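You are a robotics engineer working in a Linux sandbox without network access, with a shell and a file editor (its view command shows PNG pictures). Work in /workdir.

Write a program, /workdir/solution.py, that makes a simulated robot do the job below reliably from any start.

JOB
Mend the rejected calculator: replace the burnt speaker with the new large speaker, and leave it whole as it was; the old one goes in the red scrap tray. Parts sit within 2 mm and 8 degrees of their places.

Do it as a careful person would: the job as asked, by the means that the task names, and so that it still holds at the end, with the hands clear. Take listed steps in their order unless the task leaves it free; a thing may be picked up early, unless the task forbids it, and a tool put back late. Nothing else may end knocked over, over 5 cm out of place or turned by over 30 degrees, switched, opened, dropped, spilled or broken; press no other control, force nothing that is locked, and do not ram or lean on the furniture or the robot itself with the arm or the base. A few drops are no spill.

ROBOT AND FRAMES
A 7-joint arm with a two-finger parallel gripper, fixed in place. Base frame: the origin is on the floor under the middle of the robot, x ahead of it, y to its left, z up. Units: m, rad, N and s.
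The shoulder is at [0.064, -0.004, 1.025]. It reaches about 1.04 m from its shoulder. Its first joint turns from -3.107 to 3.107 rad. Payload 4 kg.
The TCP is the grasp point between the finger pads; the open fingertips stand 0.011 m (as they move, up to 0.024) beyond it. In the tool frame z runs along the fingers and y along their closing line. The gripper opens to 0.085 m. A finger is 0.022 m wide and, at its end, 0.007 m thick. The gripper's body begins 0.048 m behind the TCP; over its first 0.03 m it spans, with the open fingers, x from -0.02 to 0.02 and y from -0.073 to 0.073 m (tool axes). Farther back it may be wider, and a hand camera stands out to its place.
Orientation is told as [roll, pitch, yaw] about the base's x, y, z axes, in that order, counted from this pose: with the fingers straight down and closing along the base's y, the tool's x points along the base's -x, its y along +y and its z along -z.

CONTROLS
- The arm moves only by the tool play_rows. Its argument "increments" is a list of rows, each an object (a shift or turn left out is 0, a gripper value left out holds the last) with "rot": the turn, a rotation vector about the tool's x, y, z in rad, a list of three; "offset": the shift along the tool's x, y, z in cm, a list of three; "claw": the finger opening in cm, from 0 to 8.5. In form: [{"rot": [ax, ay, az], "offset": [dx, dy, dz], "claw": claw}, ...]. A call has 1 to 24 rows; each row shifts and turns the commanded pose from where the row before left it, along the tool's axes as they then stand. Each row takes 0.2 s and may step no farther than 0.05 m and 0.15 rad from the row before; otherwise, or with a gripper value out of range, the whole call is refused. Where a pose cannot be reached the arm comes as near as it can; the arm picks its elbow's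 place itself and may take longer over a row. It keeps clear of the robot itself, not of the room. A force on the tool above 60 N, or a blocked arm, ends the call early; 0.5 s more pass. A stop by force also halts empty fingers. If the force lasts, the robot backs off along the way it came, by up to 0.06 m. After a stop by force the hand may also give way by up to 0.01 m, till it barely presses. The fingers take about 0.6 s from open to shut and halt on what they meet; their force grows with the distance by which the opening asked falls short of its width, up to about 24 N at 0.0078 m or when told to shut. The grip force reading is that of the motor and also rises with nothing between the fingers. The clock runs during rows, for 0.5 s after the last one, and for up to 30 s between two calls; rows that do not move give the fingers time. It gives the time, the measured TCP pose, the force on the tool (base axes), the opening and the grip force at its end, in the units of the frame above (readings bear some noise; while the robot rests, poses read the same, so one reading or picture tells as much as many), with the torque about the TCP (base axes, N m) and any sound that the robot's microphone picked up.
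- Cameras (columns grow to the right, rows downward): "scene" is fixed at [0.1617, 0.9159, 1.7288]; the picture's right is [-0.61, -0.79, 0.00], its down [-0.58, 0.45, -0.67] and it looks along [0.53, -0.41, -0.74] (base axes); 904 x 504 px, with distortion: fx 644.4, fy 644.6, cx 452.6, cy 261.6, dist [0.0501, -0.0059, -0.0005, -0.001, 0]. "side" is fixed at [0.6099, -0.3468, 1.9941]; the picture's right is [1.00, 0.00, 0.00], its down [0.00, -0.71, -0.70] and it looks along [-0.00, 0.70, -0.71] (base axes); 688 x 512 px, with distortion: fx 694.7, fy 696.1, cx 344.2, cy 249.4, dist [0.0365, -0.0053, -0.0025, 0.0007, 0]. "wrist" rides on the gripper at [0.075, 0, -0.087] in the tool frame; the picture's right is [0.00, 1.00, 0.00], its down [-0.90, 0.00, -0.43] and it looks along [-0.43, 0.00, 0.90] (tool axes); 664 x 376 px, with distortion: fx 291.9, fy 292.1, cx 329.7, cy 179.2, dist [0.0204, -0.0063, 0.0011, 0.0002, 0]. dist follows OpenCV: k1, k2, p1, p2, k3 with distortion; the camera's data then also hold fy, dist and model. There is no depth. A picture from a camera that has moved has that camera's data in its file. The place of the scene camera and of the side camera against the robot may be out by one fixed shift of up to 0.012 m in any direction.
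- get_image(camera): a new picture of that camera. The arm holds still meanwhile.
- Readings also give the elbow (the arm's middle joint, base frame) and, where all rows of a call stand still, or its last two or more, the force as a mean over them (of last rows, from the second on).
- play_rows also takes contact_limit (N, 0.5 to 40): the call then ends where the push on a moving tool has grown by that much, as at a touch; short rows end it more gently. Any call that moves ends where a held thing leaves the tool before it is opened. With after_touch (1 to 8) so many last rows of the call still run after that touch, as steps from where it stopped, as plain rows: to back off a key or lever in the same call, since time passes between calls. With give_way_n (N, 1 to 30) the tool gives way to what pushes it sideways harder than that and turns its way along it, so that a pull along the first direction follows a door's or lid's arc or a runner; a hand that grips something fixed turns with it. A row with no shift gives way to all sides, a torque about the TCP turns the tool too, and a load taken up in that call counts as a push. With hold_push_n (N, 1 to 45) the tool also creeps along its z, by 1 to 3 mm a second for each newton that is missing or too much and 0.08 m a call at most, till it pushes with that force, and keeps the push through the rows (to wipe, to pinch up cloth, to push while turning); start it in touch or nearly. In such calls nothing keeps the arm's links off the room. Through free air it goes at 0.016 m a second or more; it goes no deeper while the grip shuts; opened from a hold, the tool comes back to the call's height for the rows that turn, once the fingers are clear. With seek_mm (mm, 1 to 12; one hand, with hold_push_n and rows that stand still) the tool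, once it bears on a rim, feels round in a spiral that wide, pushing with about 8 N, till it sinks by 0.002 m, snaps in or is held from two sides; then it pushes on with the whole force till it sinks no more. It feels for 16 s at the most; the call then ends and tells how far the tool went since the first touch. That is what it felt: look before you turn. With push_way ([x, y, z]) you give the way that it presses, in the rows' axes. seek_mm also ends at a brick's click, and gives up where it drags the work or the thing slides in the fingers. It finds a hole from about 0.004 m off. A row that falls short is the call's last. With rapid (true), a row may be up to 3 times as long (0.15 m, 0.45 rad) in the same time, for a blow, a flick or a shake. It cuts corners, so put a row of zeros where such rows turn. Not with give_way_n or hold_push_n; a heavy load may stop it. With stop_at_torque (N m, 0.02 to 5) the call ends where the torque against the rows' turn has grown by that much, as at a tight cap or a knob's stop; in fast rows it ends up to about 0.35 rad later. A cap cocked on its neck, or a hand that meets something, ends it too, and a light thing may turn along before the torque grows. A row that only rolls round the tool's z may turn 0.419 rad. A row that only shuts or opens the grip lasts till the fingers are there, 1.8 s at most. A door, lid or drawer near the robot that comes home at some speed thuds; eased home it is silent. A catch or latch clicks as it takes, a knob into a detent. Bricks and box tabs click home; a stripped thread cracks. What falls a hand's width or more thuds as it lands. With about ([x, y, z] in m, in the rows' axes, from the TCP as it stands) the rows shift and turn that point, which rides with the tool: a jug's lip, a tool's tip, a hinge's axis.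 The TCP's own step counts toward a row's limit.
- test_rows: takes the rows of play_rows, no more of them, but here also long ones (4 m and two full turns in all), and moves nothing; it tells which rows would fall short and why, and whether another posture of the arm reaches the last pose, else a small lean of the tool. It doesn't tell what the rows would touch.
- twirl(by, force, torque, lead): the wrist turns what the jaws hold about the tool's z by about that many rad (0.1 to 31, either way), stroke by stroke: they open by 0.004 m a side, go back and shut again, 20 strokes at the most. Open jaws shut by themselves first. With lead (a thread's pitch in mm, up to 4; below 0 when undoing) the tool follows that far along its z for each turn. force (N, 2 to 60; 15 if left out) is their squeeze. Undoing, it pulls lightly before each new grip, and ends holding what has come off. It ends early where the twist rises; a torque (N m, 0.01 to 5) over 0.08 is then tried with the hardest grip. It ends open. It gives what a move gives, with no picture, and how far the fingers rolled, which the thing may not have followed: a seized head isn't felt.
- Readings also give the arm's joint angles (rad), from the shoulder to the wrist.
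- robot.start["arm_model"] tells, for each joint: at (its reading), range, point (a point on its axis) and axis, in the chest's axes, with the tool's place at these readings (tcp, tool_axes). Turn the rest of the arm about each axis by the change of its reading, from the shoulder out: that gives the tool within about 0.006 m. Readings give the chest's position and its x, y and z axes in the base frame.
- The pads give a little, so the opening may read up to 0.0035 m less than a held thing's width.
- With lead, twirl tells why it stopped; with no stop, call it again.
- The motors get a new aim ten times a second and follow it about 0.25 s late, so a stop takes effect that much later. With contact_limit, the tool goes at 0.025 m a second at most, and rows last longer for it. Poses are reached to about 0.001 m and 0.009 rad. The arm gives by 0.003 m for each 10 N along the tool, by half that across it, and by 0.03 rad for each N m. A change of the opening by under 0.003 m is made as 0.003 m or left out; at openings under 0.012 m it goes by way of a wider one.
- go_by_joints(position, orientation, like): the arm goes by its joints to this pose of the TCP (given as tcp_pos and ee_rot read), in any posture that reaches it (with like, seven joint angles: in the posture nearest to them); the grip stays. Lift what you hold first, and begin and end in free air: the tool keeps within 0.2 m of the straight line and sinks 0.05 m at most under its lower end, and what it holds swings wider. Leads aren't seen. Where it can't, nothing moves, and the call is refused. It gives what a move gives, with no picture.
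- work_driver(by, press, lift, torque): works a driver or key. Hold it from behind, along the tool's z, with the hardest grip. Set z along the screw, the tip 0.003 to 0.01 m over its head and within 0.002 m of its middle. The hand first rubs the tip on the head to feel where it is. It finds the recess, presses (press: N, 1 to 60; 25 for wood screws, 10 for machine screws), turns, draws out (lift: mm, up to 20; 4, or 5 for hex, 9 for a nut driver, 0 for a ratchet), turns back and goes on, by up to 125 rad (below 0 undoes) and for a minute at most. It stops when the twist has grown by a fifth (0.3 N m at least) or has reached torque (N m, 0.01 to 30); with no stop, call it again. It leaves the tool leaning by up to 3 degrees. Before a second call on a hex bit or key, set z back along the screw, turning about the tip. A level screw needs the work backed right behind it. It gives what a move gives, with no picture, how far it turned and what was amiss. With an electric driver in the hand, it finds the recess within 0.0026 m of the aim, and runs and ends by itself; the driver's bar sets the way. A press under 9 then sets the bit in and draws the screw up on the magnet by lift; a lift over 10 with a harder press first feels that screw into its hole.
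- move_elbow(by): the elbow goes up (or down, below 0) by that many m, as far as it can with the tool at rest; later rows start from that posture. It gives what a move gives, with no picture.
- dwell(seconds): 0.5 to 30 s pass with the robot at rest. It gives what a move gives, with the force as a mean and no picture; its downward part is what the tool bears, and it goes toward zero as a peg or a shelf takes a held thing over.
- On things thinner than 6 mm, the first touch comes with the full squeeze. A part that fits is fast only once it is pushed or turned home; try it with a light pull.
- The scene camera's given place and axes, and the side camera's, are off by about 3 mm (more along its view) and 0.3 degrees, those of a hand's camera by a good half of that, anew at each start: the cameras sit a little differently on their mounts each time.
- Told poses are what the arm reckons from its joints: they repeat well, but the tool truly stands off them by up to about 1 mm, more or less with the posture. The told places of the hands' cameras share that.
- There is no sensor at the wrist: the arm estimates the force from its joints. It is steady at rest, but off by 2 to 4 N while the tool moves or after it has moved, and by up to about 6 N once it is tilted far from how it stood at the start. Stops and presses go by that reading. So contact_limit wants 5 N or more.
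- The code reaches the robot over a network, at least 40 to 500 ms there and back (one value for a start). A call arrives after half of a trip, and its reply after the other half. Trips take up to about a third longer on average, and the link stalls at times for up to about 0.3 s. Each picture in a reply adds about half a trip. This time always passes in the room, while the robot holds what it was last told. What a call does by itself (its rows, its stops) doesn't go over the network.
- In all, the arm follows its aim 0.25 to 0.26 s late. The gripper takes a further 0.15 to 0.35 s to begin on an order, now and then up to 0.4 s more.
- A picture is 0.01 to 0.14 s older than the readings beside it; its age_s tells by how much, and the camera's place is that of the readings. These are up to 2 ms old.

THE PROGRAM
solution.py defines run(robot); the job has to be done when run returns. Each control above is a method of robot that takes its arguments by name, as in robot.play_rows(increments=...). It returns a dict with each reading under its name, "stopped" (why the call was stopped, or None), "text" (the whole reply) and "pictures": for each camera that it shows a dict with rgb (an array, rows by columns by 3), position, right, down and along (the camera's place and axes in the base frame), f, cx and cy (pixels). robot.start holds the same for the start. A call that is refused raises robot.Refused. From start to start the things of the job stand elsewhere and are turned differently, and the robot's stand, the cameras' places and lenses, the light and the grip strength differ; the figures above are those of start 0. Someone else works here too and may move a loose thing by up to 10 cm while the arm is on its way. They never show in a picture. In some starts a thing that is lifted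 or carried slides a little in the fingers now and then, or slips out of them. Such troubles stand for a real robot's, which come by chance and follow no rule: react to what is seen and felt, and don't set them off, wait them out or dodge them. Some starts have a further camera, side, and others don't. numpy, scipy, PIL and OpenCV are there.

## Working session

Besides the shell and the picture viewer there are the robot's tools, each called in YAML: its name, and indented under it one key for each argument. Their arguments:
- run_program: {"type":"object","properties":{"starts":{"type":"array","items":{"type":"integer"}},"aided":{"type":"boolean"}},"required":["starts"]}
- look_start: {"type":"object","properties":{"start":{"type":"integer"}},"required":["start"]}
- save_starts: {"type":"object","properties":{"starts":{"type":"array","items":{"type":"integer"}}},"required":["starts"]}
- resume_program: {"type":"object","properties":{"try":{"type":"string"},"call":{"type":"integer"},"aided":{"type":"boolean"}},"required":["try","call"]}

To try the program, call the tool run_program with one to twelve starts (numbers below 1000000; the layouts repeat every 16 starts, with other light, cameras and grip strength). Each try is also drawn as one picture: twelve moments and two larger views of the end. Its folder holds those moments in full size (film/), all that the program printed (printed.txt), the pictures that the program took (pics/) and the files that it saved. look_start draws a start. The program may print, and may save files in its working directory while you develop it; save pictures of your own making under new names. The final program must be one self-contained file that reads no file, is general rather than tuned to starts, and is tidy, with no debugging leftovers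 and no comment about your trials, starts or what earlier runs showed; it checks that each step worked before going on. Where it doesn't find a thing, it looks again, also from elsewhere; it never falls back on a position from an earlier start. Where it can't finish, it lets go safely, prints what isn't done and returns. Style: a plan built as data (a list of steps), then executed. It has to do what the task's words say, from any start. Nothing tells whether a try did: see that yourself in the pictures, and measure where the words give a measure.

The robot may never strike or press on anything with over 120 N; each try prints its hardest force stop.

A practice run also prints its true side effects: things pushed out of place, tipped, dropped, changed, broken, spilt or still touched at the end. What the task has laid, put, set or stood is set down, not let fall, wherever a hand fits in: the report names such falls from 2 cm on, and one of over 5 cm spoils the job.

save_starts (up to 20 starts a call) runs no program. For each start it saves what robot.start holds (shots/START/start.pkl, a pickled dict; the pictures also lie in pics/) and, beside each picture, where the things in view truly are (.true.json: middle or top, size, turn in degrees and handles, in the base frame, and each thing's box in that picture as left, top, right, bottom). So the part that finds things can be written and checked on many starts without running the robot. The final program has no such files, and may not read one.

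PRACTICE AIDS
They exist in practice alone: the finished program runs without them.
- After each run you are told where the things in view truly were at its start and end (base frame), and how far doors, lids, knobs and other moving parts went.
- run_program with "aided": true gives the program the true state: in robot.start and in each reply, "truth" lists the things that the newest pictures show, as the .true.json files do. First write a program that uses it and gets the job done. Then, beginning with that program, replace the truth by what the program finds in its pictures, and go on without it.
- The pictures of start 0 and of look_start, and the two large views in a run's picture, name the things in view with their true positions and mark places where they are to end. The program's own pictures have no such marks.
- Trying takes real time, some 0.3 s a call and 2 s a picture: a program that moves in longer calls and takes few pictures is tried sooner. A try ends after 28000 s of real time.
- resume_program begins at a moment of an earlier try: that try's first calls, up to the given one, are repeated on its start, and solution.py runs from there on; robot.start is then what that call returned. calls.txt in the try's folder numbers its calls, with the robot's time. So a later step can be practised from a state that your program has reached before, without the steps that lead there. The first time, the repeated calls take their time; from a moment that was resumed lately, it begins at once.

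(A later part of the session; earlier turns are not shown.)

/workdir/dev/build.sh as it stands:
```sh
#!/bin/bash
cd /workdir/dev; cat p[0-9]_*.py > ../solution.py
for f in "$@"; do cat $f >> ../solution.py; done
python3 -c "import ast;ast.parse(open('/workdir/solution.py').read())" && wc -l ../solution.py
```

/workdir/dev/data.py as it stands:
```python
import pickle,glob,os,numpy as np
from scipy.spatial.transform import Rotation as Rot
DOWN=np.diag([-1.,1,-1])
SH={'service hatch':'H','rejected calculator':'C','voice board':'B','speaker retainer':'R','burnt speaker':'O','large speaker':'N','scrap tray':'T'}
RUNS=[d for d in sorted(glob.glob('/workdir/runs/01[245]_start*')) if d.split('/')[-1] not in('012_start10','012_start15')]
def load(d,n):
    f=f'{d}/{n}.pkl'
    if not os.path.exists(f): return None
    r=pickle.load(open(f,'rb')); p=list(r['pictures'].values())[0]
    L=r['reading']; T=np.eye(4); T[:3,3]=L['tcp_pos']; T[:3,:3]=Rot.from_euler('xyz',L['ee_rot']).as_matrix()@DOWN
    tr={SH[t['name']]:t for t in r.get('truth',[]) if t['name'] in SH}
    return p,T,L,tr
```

run_program:
  starts: [2,7]
  aided: true

```text
start 2: the program ran to its end; ended at 459 s after 315 calls; force stops 0; side effects: none; picture: runs/026_start2/film.png
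truly, at the start (base frame, m): large speaker middle [0.486, 0.338, 0.767], turned 91.0 degrees; service hatch middle [0.428, 0.485, 0.804], turned -45.0 degrees; red scrap tray top [0.597, 0.293, 0.764], turned -54.0 degrees; rejected calculator middle [0.428, 0.485, 0.783], turned -45.0 degrees
truly, at the end (base frame, m): large speaker middle [0.427, 0.486, 0.777], turned 46.0 degrees; speaker retainer middle [0.338, 0.656, 0.765], turned -135.0 degrees; voice board middle [0.212, 0.627, 0.765], turned -135.0 degrees; service hatch middle [0.275, 0.571, 0.768], turned -135.0 degrees; burnt speaker middle [0.602, 0.29, 0.771], turned 177.0 degrees; red scrap tray top [0.601, 0.29, 0.764], turned -56.0 degrees; rejected calculator middle [0.428, 0.485, 0.783], turned -45.0 degrees; marker pen middle [0.608, 0.608, 0.769], turned -39.0 degrees; hand brush middle [0.665, 0.453, 0.799], turned -42.0 degrees; scrap tray middle [0.601, 0.29, 0.772], turned -56.0 degrees; cross screwdriver middle [0.657, 0.658, 0.775], turned -49.0 degrees; pliers middle [0.71, 0.708, 0.768], turned -37.0 degrees; top drawer unit drawer middle [0.511, 0.596, 0.503], slid to 0.0 (shut 0.0, open 0.455); desk fan speed dial middle [0.437, 0.873, 0.807], turned to 0.0 degrees (shut 0.0, open 120.0); desk fan middle [0.506, 0.885, 0.959], turned -80.0 degrees; desk fan vanes middle [0.466, 0.878, 1.025], turned to 0.0 degrees (shut 0.0, open 180.0)
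truly, parts that move: desk fan vanes turns from 0 (shut) to 180 (open) degrees: 0 at the start, 0 to 0 on the way, 0 at the end; desk fan speed dial turns from 0 (shut) to 120 (open) degrees: 0 at the start, 0 to 0 on the way, 0 at the end; top drawer unit drawer slides from 0 (shut) to 455 (open) mm: 0 at the start, 0 to 0 on the way, 0 at the end
lay the burnt speaker in the scrap tray: the burnt speaker has tumbled over
lay the burnt speaker in the scrap tray: the scrap tray is not where it was
lay the burnt speaker in the scrap tray: the burnt speaker has tumbled over
put the new speaker in: the new speaker has tumbled over
put the new speaker in: the new speaker has tumbled over
put the new speaker in: the new speaker is not where it was
The calculator has its new speaker and is whole again; the burnt one is in the scrap tray.
calls 315 pics 68 t 459 cpu 51

start 7: the program ran to its end; ended at 487 s after 308 calls; force stops 0; side effects: none; picture: runs/026_start7/film.png
truly, at the start (base frame, m): large speaker middle [0.601, 0.352, 0.767], turned 114.0 degrees; service hatch middle [0.534, 0.52, 0.804], turned -45.0 degrees; red scrap tray top [0.703, 0.424, 0.764], turned -49.0 degrees
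truly, at the end (base frame, m): large speaker middle [0.533, 0.52, 0.777], turned 90.0 degrees; speaker retainer middle [0.659, 0.3, 0.765], turned -135.0 degrees; voice board middle [0.322, 0.658, 0.765], turned -135.0 degrees; service hatch middle [0.381, 0.605, 0.768], turned -135.0 degrees; burnt speaker middle [0.703, 0.42, 0.771], turned -160.0 degrees; red scrap tray top [0.703, 0.424, 0.764], turned -49.0 degrees; rejected calculator middle [0.534, 0.52, 0.783], turned -45.0 degrees; scrap tray middle [0.703, 0.424, 0.772], turned -49.0 degrees; marker pen middle [0.714, 0.644, 0.769], turned -39.0 degrees; hand brush middle [0.771, 0.488, 0.799], turned -42.0 degrees; cross screwdriver middle [0.763, 0.693, 0.775], turned -49.0 degrees; pliers middle [0.816, 0.743, 0.768], turned -37.0 degrees; top drawer unit drawer middle [0.617, 0.631, 0.503], slid to 0.0 (shut 0.0, open 0.455); desk fan speed dial middle [0.543, 0.908, 0.807], turned to 0.0 degrees (shut 0.0, open 120.0); desk fan middle [0.613, 0.92, 0.959], turned -80.0 degrees; masking tape middle [0.961, 0.566, 0.772], turned -45.0 degrees
truly, parts that move: desk fan vanes turns from 0 (shut) to 180 (open) degrees: 0 at the start, 0 to 0 on the way, 0 at the end; desk fan speed dial turns from 0 (shut) to 120 (open) degrees: 0 at the start, 0 to 0 on the way, 0 at the end; top drawer unit drawer slides from 0 (shut) to 455 (open) mm: 0 at the start, 0 to 0 on the way, 0 at the end
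lay the burnt speaker in the scrap tray: the burnt speaker has tumbled over
lay the burnt speaker in the scrap tray: the burnt speaker has tumbled over
put the new speaker in: the new speaker has tumbled over
put the new speaker in: the new speaker has tumbled over
put the new speaker in: the new speaker is not where it was
The calculator has its new speaker and is whole again; the burnt one is in the scrap tray.
calls 308 pics 67 t 487 cpu 51
```

```bash
cd /workdir; for s in 2 7; do echo == $s; awk '/STEP topple burnt/{f=1} f' runs/026_start$s/log.txt | grep "SAB\|underside\| grip\|EXC\| sink\|thud" | cut -c1-130 | head -36; done
```

```text
== 2
101  116.0  grip burnt speaker [0.  0.  4.7] turn 0 w 18 op 29 odd 0.00 awk 0.00
114  133.7  sink 0.0
118  137.0  grip burnt speaker [0.  0.  7.9] turn 90 w 18 op 29 odd 1.00 awk 0.00
127  157.1  sink 8.4
133  164.9 SAB burnt speaker  TRUE(158.4,-5.1,-38.9 y-151.9 l t180)
134  166.0  grip burnt speaker [0.  0.  4.7] turn 90 w 18 op 29 odd 0.00 awk 0.07
149  197.7  find underside (158.6,-5.1,-24.5 y165.0 l-0.7,1.4) m 0.96 s 1.00
149  197.7 EXC Moved the burnt speaker has tumbled over
150  202.8  grip burnt speaker [ 0.3 -0.3  3.2] turn -45 w 36 op 47 odd 1.00 awk 0.04
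159  215.2 EXC Moved the scrap tray is not where it was
168  222.9  sink 1.4
185  256.4  find underside (260.1,-14.5,-20.5 y-135.4 l-0.1,-7.6) m 0.82 s 0.80
185  256.4 EXC Moved the burnt speaker has tumbled over
187  262.3  grip new speaker [0.  0.  4.7] turn -45 w 18 op 29 odd 0.00 awk 0.02
200  278.4  sink 0.0
204  281.7  grip new speaker [0.  0.  7.9] turn 45 w 18 op 29 odd 1.00 awk 0.09
213  299.7  sink 8.0
219  306.9 SAB new speaker  TRUE(168.4,-88.5,-38.9 y10.1 l t180)
220  308.0  grip new speaker [0.  0.  4.7] turn 45 w 18 op 29 odd 0.00 awk 0.15
235  336.2  find underside (168.2,-88.6,-24.0 y45.0 l-0.0,1.4) m 0.98 s 0.96
235  336.2 EXC Moved the new speaker has tumbled over
236  340.1  grip new speaker [-0.  -0.5  3.2] turn -90 w 36 op 47 odd 1.00 awk 0.15
247  360.6  sink -1.0
252  367.0  grip new speaker [0.  0.  4.7] turn 45 w 18 op 29 odd 0.00 awk 0.15
267  395.2  find underside (164.0,-77.2,-23.5 y-26.4 l34.8,26.0) m 0.81 s 0.97
267  395.2 EXC Moved the new speaker has tumbled over
268  399.1  grip new speaker [0.5 0.  4.7] turn 0 w 36 op 47 odd 1.00 awk 0.09
278  417.2  sink 2.8
283  424.4  grip new speaker [0.  0.  4.7] turn 45 w 18 op 29 odd 0.00 awk 0.15
285  426.4 EXC Moved the new speaker is not where it was
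285  426.4  grip new speaker [0.  0.  4.7] turn 0 w 18 op 29 odd 0.00 awk 0.26
300  445.2  sink 2.8
305  449.6  sink 2.9
311  455.2  sink 0.0
== 7
103  130.6  grip burnt speaker [0.  0.  4.7] turn 0 w 18 op 29 odd 0.00 awk 0.00
116  149.5  sink -0.1
120  153.1  grip burnt speaker [ 0.  -0.   7.9] turn -45 w 18 op 29 odd 1.00 awk 0.25
129  175.4  sink 8.2
135  182.4 SAB burnt speaker  TRUE(-289.5,-76.5,-38.8 y-170.1 t180)
136  183.7  grip burnt speaker [0.  0.  4.7] turn -90 w 18 op 29 odd 0.00 awk 0.32
150  217.5  find underside (-288.8,-75.7,-24.8 y-16.2 l2.8,1.7) m 0.94 s 0.60
150  217.5 EXC Moved the burnt speaker has tumbled over
151  223.2  grip burnt speaker [0.5 0.  3.2] turn 0 w 36 op 42 odd 1.50 awk 0.19
164  245.1  sink 1.8
181  279.0  find underside (189.8,47.8,-20.3 y-135.2 l6.8,-8.4) m 0.85 s 0.80
181  279.0 EXC Moved the burnt speaker has tumbled over
183  285.4  grip new speaker [0.  0.  4.7] turn -90 w 18 op 29 odd 0.00 awk 0.11
196  301.8  sink -0.3
200  305.4  grip new speaker [0.  0.  7.9] turn 45 w 18 op 29 odd 1.00 awk 0.10
210  325.1  sink 4.6
216  331.9 SAB new speaker  TRUE(173.0,-90.3,-38.8 y-5.1 t180)
217  333.2  grip new speaker [0.  0.  4.7] turn -45 w 18 op 29 odd 0.00 awk 0.14
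232  364.0  find underside (173.2,-90.0,-24.0 y-134.9 l0.6,0.1) m 0.98 s 0.80
232  364.0 EXC Moved the new speaker has tumbled over
233  368.4  grip new speaker [0.5 0.  3.2] turn 0 w 36 op 47 odd 1.00 awk 0.14
245  390.7  sink -5.3
250  396.8  grip new speaker [0.  0.  4.7] turn 45 w 18 op 29 odd 0.00 awk 0.15
265  425.6  find underside (161.8,-79.4,-23.2 y-115.4 l36.8,23.1) m 0.88 s 0.85
265  425.6 EXC Moved the new speaker has tumbled over
266  429.6  grip new speaker [0.5 0.  4.7] turn 0 w 36 op 47 odd 1.00 awk 0.10
278  451.9  sink -2.0
283  458.8  grip new speaker [0.  0.  4.7] turn -45 w 18 op 29 odd 0.00 awk 0.14
285  460.8 EXC Moved the new speaker is not where it was
285  460.8  grip new speaker [0.  0.  4.7] turn -45 w 18 op 29 odd 0.00 awk 0.27
304  483.4  sink -0.1
```

```bash
cd /workdir; dev/build.sh harness.py; cat dev/summ.py; df -h . | tail -1
```

```text
1465 ../solution.py
import sys,re,glob
for d in sorted(sum([glob.glob('/workdir/runs/'+a) for a in sys.argv[1:]],[])):
    L=open(d+'/log.txt').read().splitlines(); out=[]; cf=[]; st=''
    for l in L:
        w=l.split()
        if len(w)<3: continue
        if w[2]=='STEP':
            st=' '.join(w[3:]); k={'take the h':'H','take the v':'B','take the r':'R','lay the bu':'S','put the ne':'n','put the re':'r','put the vo':'b','put the ha':'h'}.get(st[:10])
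            if st=='take the hand away': k=None
            if k: out.append('|'+k)
        elif w[2]=='sink': out.append(w[3])
        elif w[2]=='out' and w[3]!='True': out.append('NOTOUT')
        elif w[2]=='EXC': out.append('EXC:'+w[3])
        elif w[2]=='resight' and 'False' in w: out.append('moved')
        elif w[2]=='find' and 'find the' not in st: out.append('f'+w[-3])
        elif w[2]=='casefit': cf.append(float(w[-3]))
    print(d.split('/')[-1],' '.join(out))
/dev/vda        252G  5.4G   76G   7% /
```

run_program:
  starts: [122,123,124,125,126,127,128,129,130,131,132,133]

```text
start 122: the program ran to its end; ended at 259 s after 223 calls; force stops 0; side effects: none; picture: runs/027_start122/film.png
truly, at the start (base frame, m): large speaker middle [0.566, 0.342, 0.767], turned -70.0 degrees; service hatch middle [0.499, 0.484, 0.804], turned -45.0 degrees; red scrap tray top [0.659, 0.272, 0.764], turned -59.0 degrees; rejected calculator middle [0.499, 0.484, 0.783], turned -45.0 degrees
truly, at the end (base frame, m): large speaker middle [0.498, 0.484, 0.777], turned -45.0 degrees; service hatch middle [0.499, 0.484, 0.804], turned -45.0 degrees; burnt speaker middle [0.661, 0.273, 0.771], turned -59.0 degrees; red scrap tray top [0.659, 0.272, 0.764], turned -59.0 degrees; rejected calculator middle [0.499, 0.484, 0.783], turned -45.0 degrees; marker pen middle [0.679, 0.608, 0.769], turned -39.0 degrees; hand brush middle [0.736, 0.452, 0.799], turned -42.0 degrees; scrap tray middle [0.659, 0.272, 0.772], turned -59.0 degrees; cross screwdriver middle [0.728, 0.658, 0.775], turned -49.0 degrees; pliers middle [0.781, 0.708, 0.768], turned -37.0 degrees; desk fan vanes middle [0.537, 0.877, 1.025], turned to 0.0 degrees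 (shut 0.0, open 180.0); desk fan speed dial middle [0.508, 0.873, 0.807], turned to 0.0 degrees (shut 0.0, open 120.0); desk fan middle [0.578, 0.885, 0.959], turned -80.0 degrees
truly, parts that move: desk fan vanes turns from 0 (shut) to 180 (open) degrees: 0 at the start, 0 to 0 on the way, 0 at the end; desk fan speed dial turns from 0 (shut) to 120 (open) degrees: 0 at the start, 0 to 0 on the way, 0 at the end
The calculator has its new speaker and is whole again; the burnt one is in the scrap tray.
calls 223 pics 52 t 259 cpu 7

start 123: the program ran to its end; ended at 136 s after 84 calls; force stops 0; side effects: none; picture: runs/027_start123/film.png
truly, at the start (base frame, m): large speaker middle [0.553, 0.381, 0.767], turned -6.0 degrees; service hatch middle [0.498, 0.555, 0.804], turned -45.0 degrees; red scrap tray top [0.696, 0.406, 0.764], turned -71.0 degrees
truly, at the end (base frame, m): large speaker middle [0.553, 0.381, 0.767], turned -6.0 degrees; speaker retainer middle [0.498, 0.556, 0.779], turned -45.0 degrees; voice board middle [0.367, 0.622, 0.769], turned -110.0 degrees; service hatch middle [0.344, 0.64, 0.768], turned -135.0 degrees; burnt speaker middle [0.498, 0.555, 0.777], turned -45.0 degrees; red scrap tray top [0.696, 0.406, 0.764], turned -71.0 degrees; scrap tray middle [0.696, 0.406, 0.772], turned -71.0 degrees; hand brush middle [0.735, 0.523, 0.799], turned -42.0 degrees; rejected calculator middle [0.498, 0.556, 0.783], turned -45.0 degrees; marker pen middle [0.679, 0.679, 0.769], turned -39.0 degrees; cross screwdriver middle [0.728, 0.729, 0.775], turned -49.0 degrees; masking tape middle [0.926, 0.601, 0.772], turned -45.0 degrees
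truly, parts that move: desk fan vanes turns from 0 (shut) to 180 (open) degrees: 0 at the start, 0 to 0 on the way, 0 at the end; desk fan speed dial turns from 0 (shut) to 120 (open) degrees: 0 at the start, 0 to 0 on the way, 0 at the end; top drawer unit drawer slides from 0 (shut) to 455 (open) mm: 0 at the start, 0 to 0 on the way, 0 at the end
take the voice board out: the voice board slipped out of the fingers
Stopped, because the voice board is nowhere to be seen. Not done: take the voice board out; take the retainer out; lay the burnt speaker in the scrap tray; put the new speaker in; put the retainer back; put the voice board back; put the hatch back; take the hand away.
calls 84 pics 21 t 136 cpu 19

start 124: the program ran to its end; ended at 320 s after 215 calls; force stops 0; side effects: none; picture: runs/027_start124/film.png
truly, at the start (base frame, m): large speaker middle [0.523, 0.384, 0.767], turned -47.0 degrees; service hatch middle [0.569, 0.484, 0.804], turned -45.0 degrees; red scrap tray top [0.678, 0.358, 0.764], turned -38.0 degrees; rejected calculator middle [0.569, 0.484, 0.783], turned -45.0 degrees
truly, at the end (base frame, m): large speaker middle [0.569, 0.485, 0.777], turned 54.0 degrees; service hatch middle [0.569, 0.484, 0.804], turned -45.0 degrees; burnt speaker middle [0.677, 0.358, 0.771], turned -38.0 degrees; red scrap tray top [0.678, 0.358, 0.764], turned -38.0 degrees; rejected calculator middle [0.569, 0.484, 0.783], turned -45.0 degrees; scrap tray middle [0.678, 0.358, 0.772], turned -38.0 degrees; marker pen middle [0.75, 0.608, 0.769], turned -39.0 degrees; hand brush middle [0.806, 0.452, 0.799], turned -42.0 degrees; cross screwdriver middle [0.799, 0.658, 0.775], turned -49.0 degrees; pliers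 middle [0.852, 0.708, 0.768], turned -37.0 degrees; desk fan vanes middle [0.607, 0.877, 1.025], turned to 0.0 degrees (shut 0.0, open 180.0); desk fan speed dial middle [0.579, 0.873, 0.807], turned to 0.0 degrees (shut 0.0, open 120.0); desk fan middle [0.648, 0.885, 0.959], turned -80.0 degrees
truly, parts that move: desk fan vanes turns from 0 (shut) to 180 (open) degrees: 0 at the start, 0 to 0 on the way, 0 at the end; desk fan speed dial turns from 0 (shut) to 120 (open) degrees: 0 at the start, 0 to 0 on the way, 0 at the end; top drawer unit drawer slides from 0 (shut) to 455 (open) mm: 0 at the start, 0 to 0 on the way, 0 at the end
The calculator has its new speaker and is whole again; the burnt one is in the scrap tray.
calls 215 pics 49 t 320 cpu 9

start 125: the program ran to its end; ended at 272 s after 218 calls; force stops 0; side effects: none; picture: runs/027_start125/film.png
truly, at the start (base frame, m): large speaker middle [0.495, 0.362, 0.767], turned -90.0 degrees; service hatch middle [0.392, 0.449, 0.804], turned -45.0 degrees; red scrap tray top [0.562, 0.278, 0.764], turned 25.0 degrees; rejected calculator middle [0.392, 0.449, 0.783], turned -45.0 degrees
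truly, at the end (base frame, m): large speaker middle [0.392, 0.448, 0.777], turned -89.0 degrees; service hatch middle [0.392, 0.449, 0.804], turned -45.0 degrees; burnt speaker middle [0.562, 0.278, 0.771], turned -66.0 degrees; red scrap tray top [0.562, 0.278, 0.764], turned 25.0 degrees; rejected calculator middle [0.392, 0.449, 0.783], turned -45.0 degrees; marker pen middle [0.573, 0.573, 0.769], turned -39.0 degrees; hand brush middle [0.629, 0.417, 0.799], turned -42.0 degrees; scrap tray middle [0.562, 0.278, 0.772], turned 25.0 degrees; cross screwdriver middle [0.622, 0.622, 0.775], turned -49.0 degrees; pliers middle [0.675, 0.672, 0.768], turned -37.0 degrees; desk fan vanes middle [0.43, 0.842, 1.025], turned to 0.0 degrees (shut 0.0, open 180.0); desk fan speed dial middle [0.402, 0.837, 0.807], turned to 0.0 degrees (shut 0.0, open 120.0); desk fan middle [0.471, 0.85, 0.959], turned -80.0 degrees
truly, parts that move: desk fan vanes turns from 0 (shut) to 180 (open) degrees: 0 at the start, 0 to 0 on the way, 0 at the end; desk fan speed dial turns from 0 (shut) to 120 (open) degrees: 0 at the start, 0 to 0 on the way, 0 at the end; top drawer unit drawer slides from 0 (shut) to 455 (open) mm: 0 at the start, 0 to 0 on the way, 0 at the end
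The calculator has its new speaker and is whole again; the burnt one is in the scrap tray.
calls 218 pics 50 t 272 cpu 11

start 126: the program ran to its end; ended at 250 s after 216 calls; force stops 0; side effects: none; picture: runs/027_start126/film.png
truly, at the start (base frame, m): large speaker middle [0.497, 0.345, 0.767], turned 161.0 degrees; service hatch middle [0.498, 0.485, 0.804], turned -45.0 degrees; red scrap tray top [0.623, 0.314, 0.764], turned -79.0 degrees; rejected calculator middle [0.498, 0.485, 0.783], turned -45.0 degrees; scrap tray middle [0.623, 0.314, 0.772], turned -79.0 degrees; hand brush middle [0.735, 0.453, 0.799], turned -42.0 degrees
truly, at the end (base frame, m): large speaker middle [0.499, 0.486, 0.777], turned -136.0 degrees; service hatch middle [0.498, 0.485, 0.804], turned -45.0 degrees; burnt speaker middle [0.623, 0.314, 0.771], turned -35.0 degrees; red scrap tray top [0.623, 0.314, 0.764], turned -79.0 degrees; rejected calculator middle [0.498, 0.485, 0.783], turned -45.0 degrees; scrap tray middle [0.623, 0.314, 0.772], turned -79.0 degrees; marker pen middle [0.679, 0.608, 0.769], turned -39.0 degrees; hand brush middle [0.735, 0.453, 0.799], turned -42.0 degrees; cross screwdriver middle [0.728, 0.658, 0.775], turned -49.0 degrees; pliers middle [0.781, 0.708, 0.768], turned -37.0 degrees; desk fan vanes middle [0.536, 0.878, 1.025], turned to 0.0 degrees (shut 0.0, open 180.0); desk fan speed dial middle [0.508, 0.873, 0.807], turned to 0.0 degrees (shut 0.0, open 120.0); desk fan middle [0.577, 0.885, 0.959], turned -80.0 degrees
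truly, parts that move: desk fan vanes turns from 0 (shut) to 180 (open) degrees: 0 at the start, 0 to 0 on the way, 0 at the end; desk fan speed dial turns from 0 (shut) to 120 (open) degrees: 0 at the start, 0 to 0 on the way, 0 at the end
The calculator has its new speaker and is whole again; the burnt one is in the scrap tray.
calls 216 pics 51 t 250 cpu 8

start 127: the program ran to its end; ended at 264 s after 221 calls; force stops 0; side effects: none; picture: runs/027_start127/film.png
truly, at the start (base frame, m): large speaker middle [0.383, 0.451, 0.767], turned 50.0 degrees; service hatch middle [0.463, 0.52, 0.804], turned -45.0 degrees; red scrap tray top [0.537, 0.359, 0.764], turned -45.0 degrees; rejected calculator middle [0.463, 0.52, 0.783], turned -45.0 degrees
truly, at the end (base frame, m): large speaker middle [0.464, 0.519, 0.777], turned 136.0 degrees; service hatch middle [0.463, 0.519, 0.804], turned -45.0 degrees; burnt speaker middle [0.537, 0.36, 0.771], turned -45.0 degrees; red scrap tray top [0.537, 0.359, 0.764], turned -45.0 degrees; rejected calculator middle [0.463, 0.519, 0.783], turned -45.0 degrees; scrap tray middle [0.537, 0.359, 0.772], turned -45.0 degrees; marker pen middle [0.643, 0.644, 0.769], turned -39.0 degrees; hand brush middle [0.7, 0.488, 0.799], turned -42.0 degrees; cross screwdriver middle [0.693, 0.693, 0.775], turned -49.0 degrees; pliers middle [0.745, 0.743, 0.768], turned -37.0 degrees; desk fan vanes middle [0.501, 0.913, 1.025], turned to 0.0 degrees (shut 0.0, open 180.0); desk fan speed dial middle [0.473, 0.908, 0.807], turned to 0.0 degrees (shut 0.0, open 120.0); desk fan middle [0.542, 0.92, 0.959], turned -80.0 degrees
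truly, parts that move: desk fan vanes turns from 0 (shut) to 180 (open) degrees: 0 at the start, 0 to 0 on the way, 0 at the end; desk fan speed dial turns from 0 (shut) to 120 (open) degrees: 0 at the start, 0 to 0 on the way, 0 at the end; top drawer unit drawer slides from 0 (shut) to 455 (open) mm: 0 at the start, 0 to 0 on the way, 0 at the end
The calculator has its new speaker and is whole again; the burnt one is in the scrap tray.
calls 221 pics 51 t 264 cpu 11

start 128: the program ran to its end; ended at 287 s after 214 calls; force stops 0; side effects: none; picture: runs/027_start128/film.png
truly, at the start (base frame, m): large speaker middle [0.501, 0.382, 0.767], turned -126.0 degrees; service hatch middle [0.463, 0.52, 0.804], turned -45.0 degrees; red scrap tray top [0.643, 0.385, 0.764], turned -67.0 degrees; rejected calculator middle [0.463, 0.52, 0.783], turned -45.0 degrees; scrap tray middle [0.643, 0.385, 0.772], turned -67.0 degrees
truly, at the end (base frame, m): large speaker middle [0.462, 0.519, 0.777], turned -90.0 degrees; service hatch middle [0.463, 0.52, 0.804], turned -45.0 degrees; burnt speaker middle [0.645, 0.389, 0.771], turned -68.0 degrees; red scrap tray top [0.644, 0.385, 0.764], turned -67.0 degrees; rejected calculator middle [0.463, 0.52, 0.783], turned -45.0 degrees; marker pen middle [0.643, 0.644, 0.769], turned -39.0 degrees; scrap tray middle [0.644, 0.385, 0.772], turned -67.0 degrees; hand brush middle [0.7, 0.488, 0.799], turned -42.0 degrees; cross screwdriver middle [0.693, 0.693, 0.775], turned -49.0 degrees; pliers middle [0.745, 0.743, 0.768], turned -37.0 degrees; desk fan vanes middle [0.501, 0.913, 1.025], turned to 0.0 degrees (shut 0.0, open 180.0); desk fan speed dial middle [0.473, 0.908, 0.807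], turned to 0.0 degrees (shut 0.0, open 120.0); desk fan middle [0.542, 0.92, 0.959], turned -80.0 degrees
truly, parts that move: desk fan vanes turns from 0 (shut) to 180 (open) degrees: 0 at the start, 0 to 0 on the way, 0 at the end; desk fan speed dial turns from 0 (shut) to 120 (open) degrees: 0 at the start, 0 to 0 on the way, 0 at the end; top drawer unit drawer slides from 0 (shut) to 455 (open) mm: 0 at the start, 0 to 0 on the way, 0 at the end
The calculator has its new speaker and is whole again; the burnt one is in the scrap tray.
calls 214 pics 49 t 286 cpu 7

start 129: the program ran to its end; ended at 317 s after 232 calls; force stops 0; side effects: none; picture: runs/027_start129/film.png
truly, at the start (base frame, m): large speaker middle [0.623, 0.212, 0.767], turned -28.0 degrees; service hatch middle [0.534, 0.378, 0.804], turned -45.0 degrees; red scrap tray top [0.718, 0.143, 0.764], turned -72.0 degrees; rejected calculator middle [0.534, 0.378, 0.783], turned -45.0 degrees
truly, at the end (base frame, m): large speaker middle [0.533, 0.378, 0.777], turned -44.0 degrees; service hatch middle [0.533, 0.378, 0.804], turned -45.0 degrees; burnt speaker middle [0.717, 0.142, 0.771], turned -43.0 degrees; red scrap tray top [0.718, 0.143, 0.764], turned -72.0 degrees; rejected calculator middle [0.533, 0.378, 0.783], turned -45.0 degrees; marker pen middle [0.714, 0.502, 0.769], turned -39.0 degrees; hand brush middle [0.771, 0.346, 0.799], turned -42.0 degrees; cross screwdriver middle [0.764, 0.552, 0.775], turned -49.0 degrees; scrap tray middle [0.718, 0.143, 0.772], turned -72.0 degrees; pliers middle [0.816, 0.601, 0.768], turned -37.0 degrees; desk fan vanes middle [0.572, 0.771, 1.025], turned to 0.0 degrees (shut 0.0, open 180.0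); desk fan speed dial middle [0.544, 0.766, 0.807], turned to 0.0 degrees (shut 0.0, open 120.0); desk fan middle [0.613, 0.779, 0.959], turned -80.0 degrees
truly, parts that move: desk fan vanes turns from 0 (shut) to 180 (open) degrees: 0 at the start, 0 to 0 on the way, 0 at the end; desk fan speed dial turns from 0 (shut) to 120 (open) degrees: 0 at the start, 0 to 0 on the way, 0 at the end; top drawer unit drawer slides from 0 (shut) to 455 (open) mm: 0 at the start, 0 to 0 on the way, 0 at the end
The calculator has its new speaker and is whole again; the burnt one is in the scrap tray.
calls 232 pics 49 t 317 cpu 11

start 130: the program ran to its end; ended at 267 s after 230 calls; force stops 0; side effects: none; picture: runs/027_start130/film.png
truly, at the start (base frame, m): large speaker middle [0.486, 0.338, 0.767], turned 91.0 degrees; service hatch middle [0.428, 0.484, 0.804], turned -45.0 degrees; red scrap tray top [0.597, 0.293, 0.764], turned -54.0 degrees; scrap tray middle [0.597, 0.293, 0.772], turned -54.0 degrees
truly, at the end (base frame, m): large speaker middle [0.427, 0.484, 0.777], turned 90.0 degrees; service hatch middle [0.427, 0.484, 0.804], turned -45.0 degrees; burnt speaker middle [0.597, 0.294, 0.771], turned -54.0 degrees; red scrap tray top [0.598, 0.293, 0.764], turned -54.0 degrees; rejected calculator middle [0.427, 0.484, 0.783], turned -45.0 degrees; marker pen middle [0.608, 0.608, 0.769], turned -39.0 degrees; hand brush middle [0.665, 0.452, 0.799], turned -42.0 degrees; scrap tray middle [0.598, 0.293, 0.772], turned -54.0 degrees; cross screwdriver middle [0.658, 0.658, 0.775], turned -49.0 degrees; pliers middle [0.71, 0.708, 0.768], turned -37.0 degrees; desk fan vanes middle [0.466, 0.877, 1.025],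 turned to 0.0 degrees (shut 0.0, open 180.0); desk fan speed dial middle [0.438, 0.873, 0.807], turned to 0.0 degrees (shut 0.0, open 120.0); desk fan middle [0.507, 0.885, 0.959], turned -80.0 degrees
truly, parts that move: desk fan vanes turns from 0 (shut) to 180 (open) degrees: 0 at the start, 0 to 0 on the way, 0 at the end; desk fan speed dial turns from 0 (shut) to 120 (open) degrees: 0 at the start, 0 to 0 on the way, 0 at the end
The calculator has its new speaker and is whole again; the burnt one is in the scrap tray.
calls 230 pics 52 t 267 cpu 10

start 131: the program ran to its end; ended at 260 s after 219 calls; force stops 0; side effects: none; picture: runs/027_start131/film.png
truly, at the start (base frame, m): large speaker middle [0.562, 0.313, 0.767], turned 135.0 degrees; service hatch middle [0.499, 0.484, 0.804], turned -45.0 degrees; red scrap tray top [0.709, 0.288, 0.764], turned -33.0 degrees; rejected calculator middle [0.499, 0.484, 0.783], turned -45.0 degrees; red reject bin middle [0.177, 0.813, 0.822], turned -45.0 degrees
truly, at the end (base frame, m): large speaker middle [0.499, 0.484, 0.777], turned -135.0 degrees; service hatch middle [0.499, 0.484, 0.804], turned -45.0 degrees; burnt speaker middle [0.704, 0.287, 0.771], turned -33.0 degrees; red scrap tray top [0.709, 0.288, 0.764], turned -33.0 degrees; rejected calculator middle [0.499, 0.484, 0.783], turned -45.0 degrees; marker pen middle [0.679, 0.608, 0.769], turned -39.0 degrees; hand brush middle [0.736, 0.452, 0.799], turned -42.0 degrees; cross screwdriver middle [0.728, 0.658, 0.775], turned -49.0 degrees; scrap tray middle [0.709, 0.288, 0.772], turned -33.0 degrees; pliers middle [0.781, 0.708, 0.768], turned -37.0 degrees; desk fan vanes middle [0.537, 0.877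, 1.025], turned to 0.0 degrees (shut 0.0, open 180.0); desk fan speed dial middle [0.508, 0.873, 0.807], turned to 0.0 degrees (shut 0.0, open 120.0); desk fan middle [0.578, 0.885, 0.959], turned -80.0 degrees
truly, parts that move: desk fan vanes turns from 0 (shut) to 180 (open) degrees: 0 at the start, 0 to 0 on the way, 0 at the end; desk fan speed dial turns from 0 (shut) to 120 (open) degrees: 0 at the start, 0 to 0 on the way, 0 at the end; top drawer unit drawer slides from 0 (shut) to 455 (open) mm: 0 at the start, 0 to 0 on the way, 0 at the end
The calculator has its new speaker and is whole again; the burnt one is in the scrap tray.
calls 219 pics 50 t 260 cpu 7

start 132: the program ran to its end; ended at 257 s after 211 calls; force stops 0; side effects: none; picture: runs/027_start132/film.png
truly, at the start (base frame, m): large speaker middle [0.539, 0.33, 0.767], turned 27.0 degrees; service hatch middle [0.463, 0.52, 0.804], turned -45.0 degrees; red scrap tray top [0.614, 0.412, 0.764], turned -90.0 degrees; scrap tray middle [0.614, 0.412, 0.772], turned -90.0 degrees
truly, at the end (base frame, m): large speaker middle [0.463, 0.521, 0.777], turned 92.0 degrees; service hatch middle [0.463, 0.52, 0.804], turned -45.0 degrees; burnt speaker middle [0.613, 0.412, 0.771], turned -45.0 degrees; red scrap tray top [0.614, 0.413, 0.764], turned -90.0 degrees; rejected calculator middle [0.463, 0.52, 0.783], turned -45.0 degrees; scrap tray middle [0.614, 0.413, 0.772], turned -90.0 degrees; marker pen middle [0.643, 0.644, 0.769], turned -39.0 degrees; hand brush middle [0.7, 0.488, 0.799], turned -42.0 degrees; cross screwdriver middle [0.693, 0.693, 0.775], turned -49.0 degrees; pliers middle [0.745, 0.743, 0.768], turned -37.0 degrees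; desk fan vanes middle [0.501, 0.913, 1.025], turned to 0.0 degrees (shut 0.0, open 180.0); desk fan speed dial middle [0.473, 0.908, 0.807], turned to 0.0 degrees (shut 0.0, open 120.0); desk fan middle [0.542, 0.92, 0.959], turned -80.0 degrees
truly, parts that move: desk fan vanes turns from 0 (shut) to 180 (open) degrees: 0 at the start, 0 to 0 on the way, 0 at the end; desk fan speed dial turns from 0 (shut) to 120 (open) degrees: 0 at the start, 0 to 0 on the way, 0 at the end; top drawer unit drawer slides from 0 (shut) to 455 (open) mm: 0 at the start, 0 to 0 on the way, 0 at the end
The calculator has its new speaker and is whole again; the burnt one is in the scrap tray.
calls 211 pics 49 t 256 cpu 9

start 133: the program ran to its end; ended at 331 s after 212 calls; force stops 0; side effects: none; picture: runs/027_start133/film.png
truly, at the start (base frame, m): large speaker middle [0.434, 0.295, 0.767], turned 1.0 degrees; service hatch middle [0.392, 0.449, 0.804], turned -45.0 degrees; red scrap tray top [0.567, 0.235, 0.764], turned -27.0 degrees; rejected calculator middle [0.392, 0.449, 0.783], turned -45.0 degrees; scrap tray middle [0.567, 0.235, 0.772], turned -27.0 degrees; hand brush middle [0.629, 0.417, 0.799], turned -42.0 degrees
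truly, at the end (base frame, m): large speaker middle [0.391, 0.448, 0.777], turned 89.0 degrees; service hatch middle [0.392, 0.449, 0.804], turned -45.0 degrees; burnt speaker middle [0.567, 0.236, 0.771], turned -27.0 degrees; red scrap tray top [0.567, 0.235, 0.764], turned -27.0 degrees; rejected calculator middle [0.392, 0.449, 0.783], turned -45.0 degrees; marker pen middle [0.573, 0.573, 0.769], turned -39.0 degrees; hand brush middle [0.629, 0.417, 0.799], turned -42.0 degrees; scrap tray middle [0.567, 0.235, 0.772], turned -27.0 degrees; cross screwdriver middle [0.622, 0.622, 0.775], turned -49.0 degrees; pliers middle [0.675, 0.672, 0.768], turned -37.0 degrees; desk fan vanes middle [0.43, 0.842, 1.025], turned to 0.0 degrees (shut 0.0, open 180.0); desk fan speed dial middle [0.402, 0.837, 0.807], turned to 0.0 degrees (shut 0.0, open 120.0); desk fan middle [0.471, 0.85, 0.959], turned -80.0 degrees
truly, parts that move: desk fan vanes turns from 0 (shut) to 180 (open) degrees: 0 at the start, 0 to 0 on the way, 0 at the end; desk fan speed dial turns from 0 (shut) to 120 (open) degrees: 0 at the start, 0 to 0 on the way, 0 at the end; top drawer unit drawer slides from 0 (shut) to 455 (open) mm: 0 at the start, 0 to 0 on the way, 0 at the end
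The calculator has its new speaker and is whole again; the burnt one is in the scrap tray.
calls 212 pics 49 t 331 cpu 10
```

```bash
cd /workdir; python3 dev/summ.py '027*'; awk '$1>=60' runs/027_start123/log.txt | cut -c1-170; cat dev/lib.py
```

```text
027_start122 -0.1 |H -0.2 |B 0.8 |R 1.1 |S 1.4 |n -0.3 |r 11.5 11.8 2.8 |b 1.9 |h 1.1
027_start123 0.5 |H -0.1 |B EXC:Dropped f0.45 f0.46 f0.45 f0.46 f0.00 f0.00 EXC:Unfinished
027_start124 0.5 |H 0.2 |B 1.1 |R 0.2 |S 0.8 |n 0.4 |r 1.4 |b f0.79 1.3 |h 1.3
027_start125 1.8 |H -0.2 |B -0.2 f0.78 |R -0.0 |S f0.72 0.5 |n 0.2 |r 1.3 |b f0.78 0.9 |h 2.0 0.9
027_start126 1.8 |H -0.2 |B 0.3 |R -0.6 |S 0.9 |n 0.0 |r 1.0 |b 1.3 |h 1.2
027_start127 -1.2 |H 0.2 |B 1.0 f0.78 |R 1.0 |S 1.4 |n f0.77 2.7 0.1 |r 1.4 |b f0.78 2.1 |h 1.1
027_start128 1.1 |H -0.1 |B 1.4 |R -1.0 |S f0.95 0.2 |n -0.1 |r 1.8 |b 0.9 |h 0.9
027_start129 -0.1 |H 0.0 |B 1.0 f0.76 |R -0.1 |S f0.80 0.4 |n 3.0 2.8 2.8 3.0 0.0 |r 1.3 |b f0.76 1.1 |h 1.2
027_start130 -2.5 |H -0.2 |B 1.0 f0.78 |R 0.7 |S 0.9 |n -0.2 |r 11.0 11.2 2.2 |b f0.78 1.9 |h 1.4
027_start131 -0.7 |H -0.0 |B 1.4 |R -0.3 |S 1.5 moved |n -0.2 |r 1.6 |b 0.9 |h 1.2
027_start132 1.2 |H -0.1 |B 0.2 f0.80 |R 1.0 |S 0.2 |n -0.2 |r 1.7 |b 1.9 |h 1.3
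027_start133 1.8 |H 0.0 |B 0.4 f0.75 |R -0.2 |S 1.6 |n -0.2 |r 1.5 |b f0.76 1.2 |h 0.9
 60   85.8    arm (0.3,0.4,-9.7 y-0.2 l-1.8,-0.3) lag -2.0 F[-12.7 -16.1   2.3] op 16.1 q7 1.50 dev 0.05  
 61   86.8    arm (0.3,0.5,-9.5 y-0.2 l-2.0,-0.3) lag -3.8 F[-14.  -16.6   0.6] op 16.1 q7 1.50 dev 0.05  
 62   87.7    arm (0.4,0.4,-8.4 y-0.2 l-2.1,-0.2) lag -4.7 F[-10.4 -12.2  -0.2] op 16.1 q7 1.50 dev 0.04 pop 
 63   88.8    arm (0.3,0.7,-0.4 y-0.2 l-1.4,-0.1) lag 0.1 F[-1.5 -0.8 -0.1] op 16.1 q7 1.51 dev 0.05  
 64   88.8    look wrist 14
 64   88.8  casefit (-0.4,0.3,0.2 y0.0 l-0.0,-0.0) m 0.82 s 0.64
 64   88.8  casefit (-0.4,0.3,0.2 y0.0 l-0.0,-0.0) m 0.82 s 0.64
 64   88.8  infingers voice board (0.1,0.9,-4.4 y-0.1 l-1.4,-0.2) m 0.94 held [ 0.1  0.8 -4.5] [ 0.  -0.   0.1] 
 64   88.8  out True
 65   90.4    arm (0.3,0.2,16.5 y-0.2 l-1.4,-0.1) lag -0.0 F[ 1.2 -0.8  0.5] op 16.1 q7 1.50 dev 0.05  
 66   92.8    arm (-159.7,-44.8,17.3 y-60.1 l-0.4,-0.1) lag 0.0 F[ 1.8 -0.5 -0.9] op 0.0 q7 0.27 dev 0.10  stopped in row 9: the held thing left the tool; the commanded p
 66   92.8 EXC Dropped the voice board slipped out of the fingers
 67   94.0    arm (-159.7,-45.1,25.3 y-60.1 l-0.4,-0.1) lag 0.3 F[0.4 0.1 0.6] op 0.0 q7 0.27 dev 0.09  
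 68   95.3    arm (-159.7,-45.1,25.2 y-60.1 l-0.4,-0.1) lag 0.1 F[0.3 0.1 0.4] op 26.9 q7 0.27 dev 0.09  
 68   95.3  grip voice board [0.  0.  3.8] turn 0 w 16 op 27 odd 0.00 awk 0.10
 69   96.4    arm (-159.7,-45.1,32.6 y-60.1 l-0.4,-0.1) lag 0.1 F[ 0.2  0.9 -2.5] op 26.9 q7 0.26 dev 0.09  
 70   97.5    arm (-158.9,-44.1,32.1 y-60.1 l-0.4,-0.1) lag -0.4 F[ 1.3 -0.6 -1. ] op 26.9 q7 0.26 dev 0.09  
 71   97.5    look wrist 15
 71   97.5  settle (-156.7,-48.5,-0.0 y-59.4 l0.0,-0.0) m 0.04 s 0.88
 71   97.5  find (-140.2,-44.6,-26.4 y115.3 l0.6,9.5) m 0.45 s 0.84
 72  100.8    arm (-159.1,-44.1,32.3 y-60.1 l-0.4,-0.1) lag -0.0 F[ 0.9 -0.6 -0.9] op 85.2 q7 0.26 dev 0.09  
 73  101.9    arm (-159.2,-44.3,45.4 y-60.1 l-0.4,-0.1) lag 0.4 F[ 0.7 -0.6  0.1] op 85.2 q7 0.26 dev 0.08  
 74  105.0    arm (-158.7,-43.9,90.0 y20.1 l-0.1,-0.1) lag 0.0 F[ 2.  -0.6 -1.6] op 85.2 q7 1.60 dev 0.03  
 75  105.0    look wrist 16
 75  105.0  find (-139.8,-45.2,-27.3 y114.8 l-0.9,9.1) m 0.46 s 1.00
 76  113.8    arm (-158.8,-44.1,90.1 y-160.1 l-0.1,-0.0) lag 0.1 F[ 1.  -0.7 -2.9] op 85.2 q7 -1.50 dev 0.07  
 77  113.8    look wrist 17
 77  113.8  find (-139.5,-44.6,-26.0 y115.2 l1.2,12.0) m 0.45 s 1.00
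 78  122.0    arm (-250.1,-60.0,175.0 y-0.4 l8.0,4.1) lag -0.0 F[ 0.5 -2.1 -2.3] op 85.2 q7 1.12 dev 0.03  
 79  122.0    look wrist 18
 79  122.0  find (-139.7,-44.5,-28.3 y114.0 l-1.5,9.1) m 0.46 s 1.00
 80  127.1    arm (20.9,-20.6,175.1 y-0.2 l3.0,0.3) lag 0.1 F[ 0.6 -1.7 -0.9] op 85.2 q7 1.52 dev 0.04  
 81  127.1    look wrist 19
 81  127.1  find (247.3,-127.7,-0.0 y155.9 l0.0,-0.0) m 0.00 s 1.00
 82  132.0    arm (200.4,-41.8,175.5 y-0.3 l0.9,-0.2) lag 0.5 F[-0.7  1.  -0.5] op 85.2 q7 1.78 dev 0.04  
 83  132.0    look wrist 20
 83  132.0  find (343.8,-130.5,-36.0 y151.8 l0.0,-0.0) m 0.00 s 0.98
 83  132.0 EXC Unfinished the voice board is nowhere to be seen
 84  136.1    arm (199.1,-41.3,121.3 y-0.2 l1.0,-0.2) lag 1.3 F[ 0.5 -0.4  1.4] op 85.2 q7 1.81 dev 0.07  
import glob,sys
sys.path.insert(0,'/workdir/dev')
for f in sorted(glob.glob('/workdir/dev/p[0-9]_*.py')): exec(compile(open(f).read(),f,'exec'))
from data import *
np.set_printoptions(precision=2,suppress=True,linewidth=200)
_s=pickle.load(open('/workdir/shots/1/start.pkl','rb'))
_T=motion(_s['tcp_pos']); _T[:3,:3]=Rot.from_euler('xyz',_s['ee_rot']).as_matrix()@DOWN
MOUNT=np.linalg.inv(_T)@camera_pose(_s['pictures']['wrist'])
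def view(d,n,err=np.eye(4)):
    r=load(d,n)
    if r is None: return None,None
    p,T,L,tr=r; c=camera_pose(p); v=View(p,c@err,c@np.linalg.inv(MOUNT),L['opening']); v.raw=p['rgb']; return v,tr
def tpose(t,top=False): return upright([*t['centre'][:2],t['foot_top_z'][1 if top else 0]],np.radians(t['yaw']))
def topdown(v,T,z,ur,vr,res):
    U,V=np.meshgrid(np.arange(ur[0],ur[1]+res/2,res),np.arange(vr[1],vr[0]-res/2,-res))
    c,ok=v.sample(carry(T,np.stack([U,V,U*0+z],-1)*MM)); return c,ok
def draw(v,items,sc=2,mask=False):
    im=cv2.resize(v.raw[:,:,::-1],None,fx=sc,fy=sc,interpolation=cv2.INTER_CUBIC); im=(255*(im/255.)**0.75).astype(np.uint8)
    if mask:
        U,V=np.meshgrid(np.arange(im.shape[1]),np.arange(im.shape[0])); px=(np.stack([U,V],-1)+0.5)/sc-0.5
        loc=np.concatenate([(px-v.centre)/v.focal,np.ones(U.shape+(1,))],-1)*0.3
        m=v.shows(loc,px).astype(np.uint8); im[cv2.morphologyEx(m,cv2.MORPH_GRADIENT,np.ones((2,2)))>0]=(255,0,255)
    for model,T in items:
        pl=np.linalg.inv(v.camera)@T; px=v.pixels(carry(pl,model.points)); sh,e,n,st=v.edges(model,pl,2)
        for a,s,b,w in zip(px,sh,e,st):
            if s: cv2.circle(im,tuple(np.round(((a+0.5)*sc-0.5)*16).astype(int)),20,(0,255,255) if w>0.5 and np.linalg.norm(a-b)<1 else (0,0,255),-1,cv2.LINE_AA,4)
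    return im
def sheet(ims,cols,name='z'):
    ims=list(ims); h=max(i.shape[0] for i in ims); w=max(i.shape[1] for i in ims)
    ims=[np.pad(i,((0,h-i.shape[0]),(0,w-i.shape[1]),(0,0))) for i in ims]
    while len(ims)%cols: ims.append(ims[0]*0)
    cv2.imwrite(f'/workdir/pics/{name}.png',np.vstack([np.hstack(ims[i:i+cols]) for i in range(0,len(ims),cols)]))

TH={'H':HATCH,'B':BOARD,'R':RETAINER,'O':BURNT_SPEAKER,'N':NEW_SPEAKER,'T':TRAY}
def moved(pose,shift): return motion(shift)@pose
def vload(run,n):
    D=pickle.load(open(f'/workdir/runs/{run}/v{n}.pkl','rb')); v=View(D['pic'],D['camera'],D['tool'],D['opening']); v.raw=D['pic']['rgb']; return v,D
def vall(pat):
    import os,re
    for d in sorted(glob.glob('/workdir/runs/'+pat)):
        for n in range(len(glob.glob(d+'/v*.pkl'))): yield os.path.basename(d),n
def crop(v,im,T,r,sc):
    c=(v.pixels(carry(inv(v.camera),T[:3,3]))*sc).astype(int); im=np.pad(im,((r,r),(r,r),(0,0))); return im[c[1]:c[1]+2*r,c[0]:c[0]+2*r]
```

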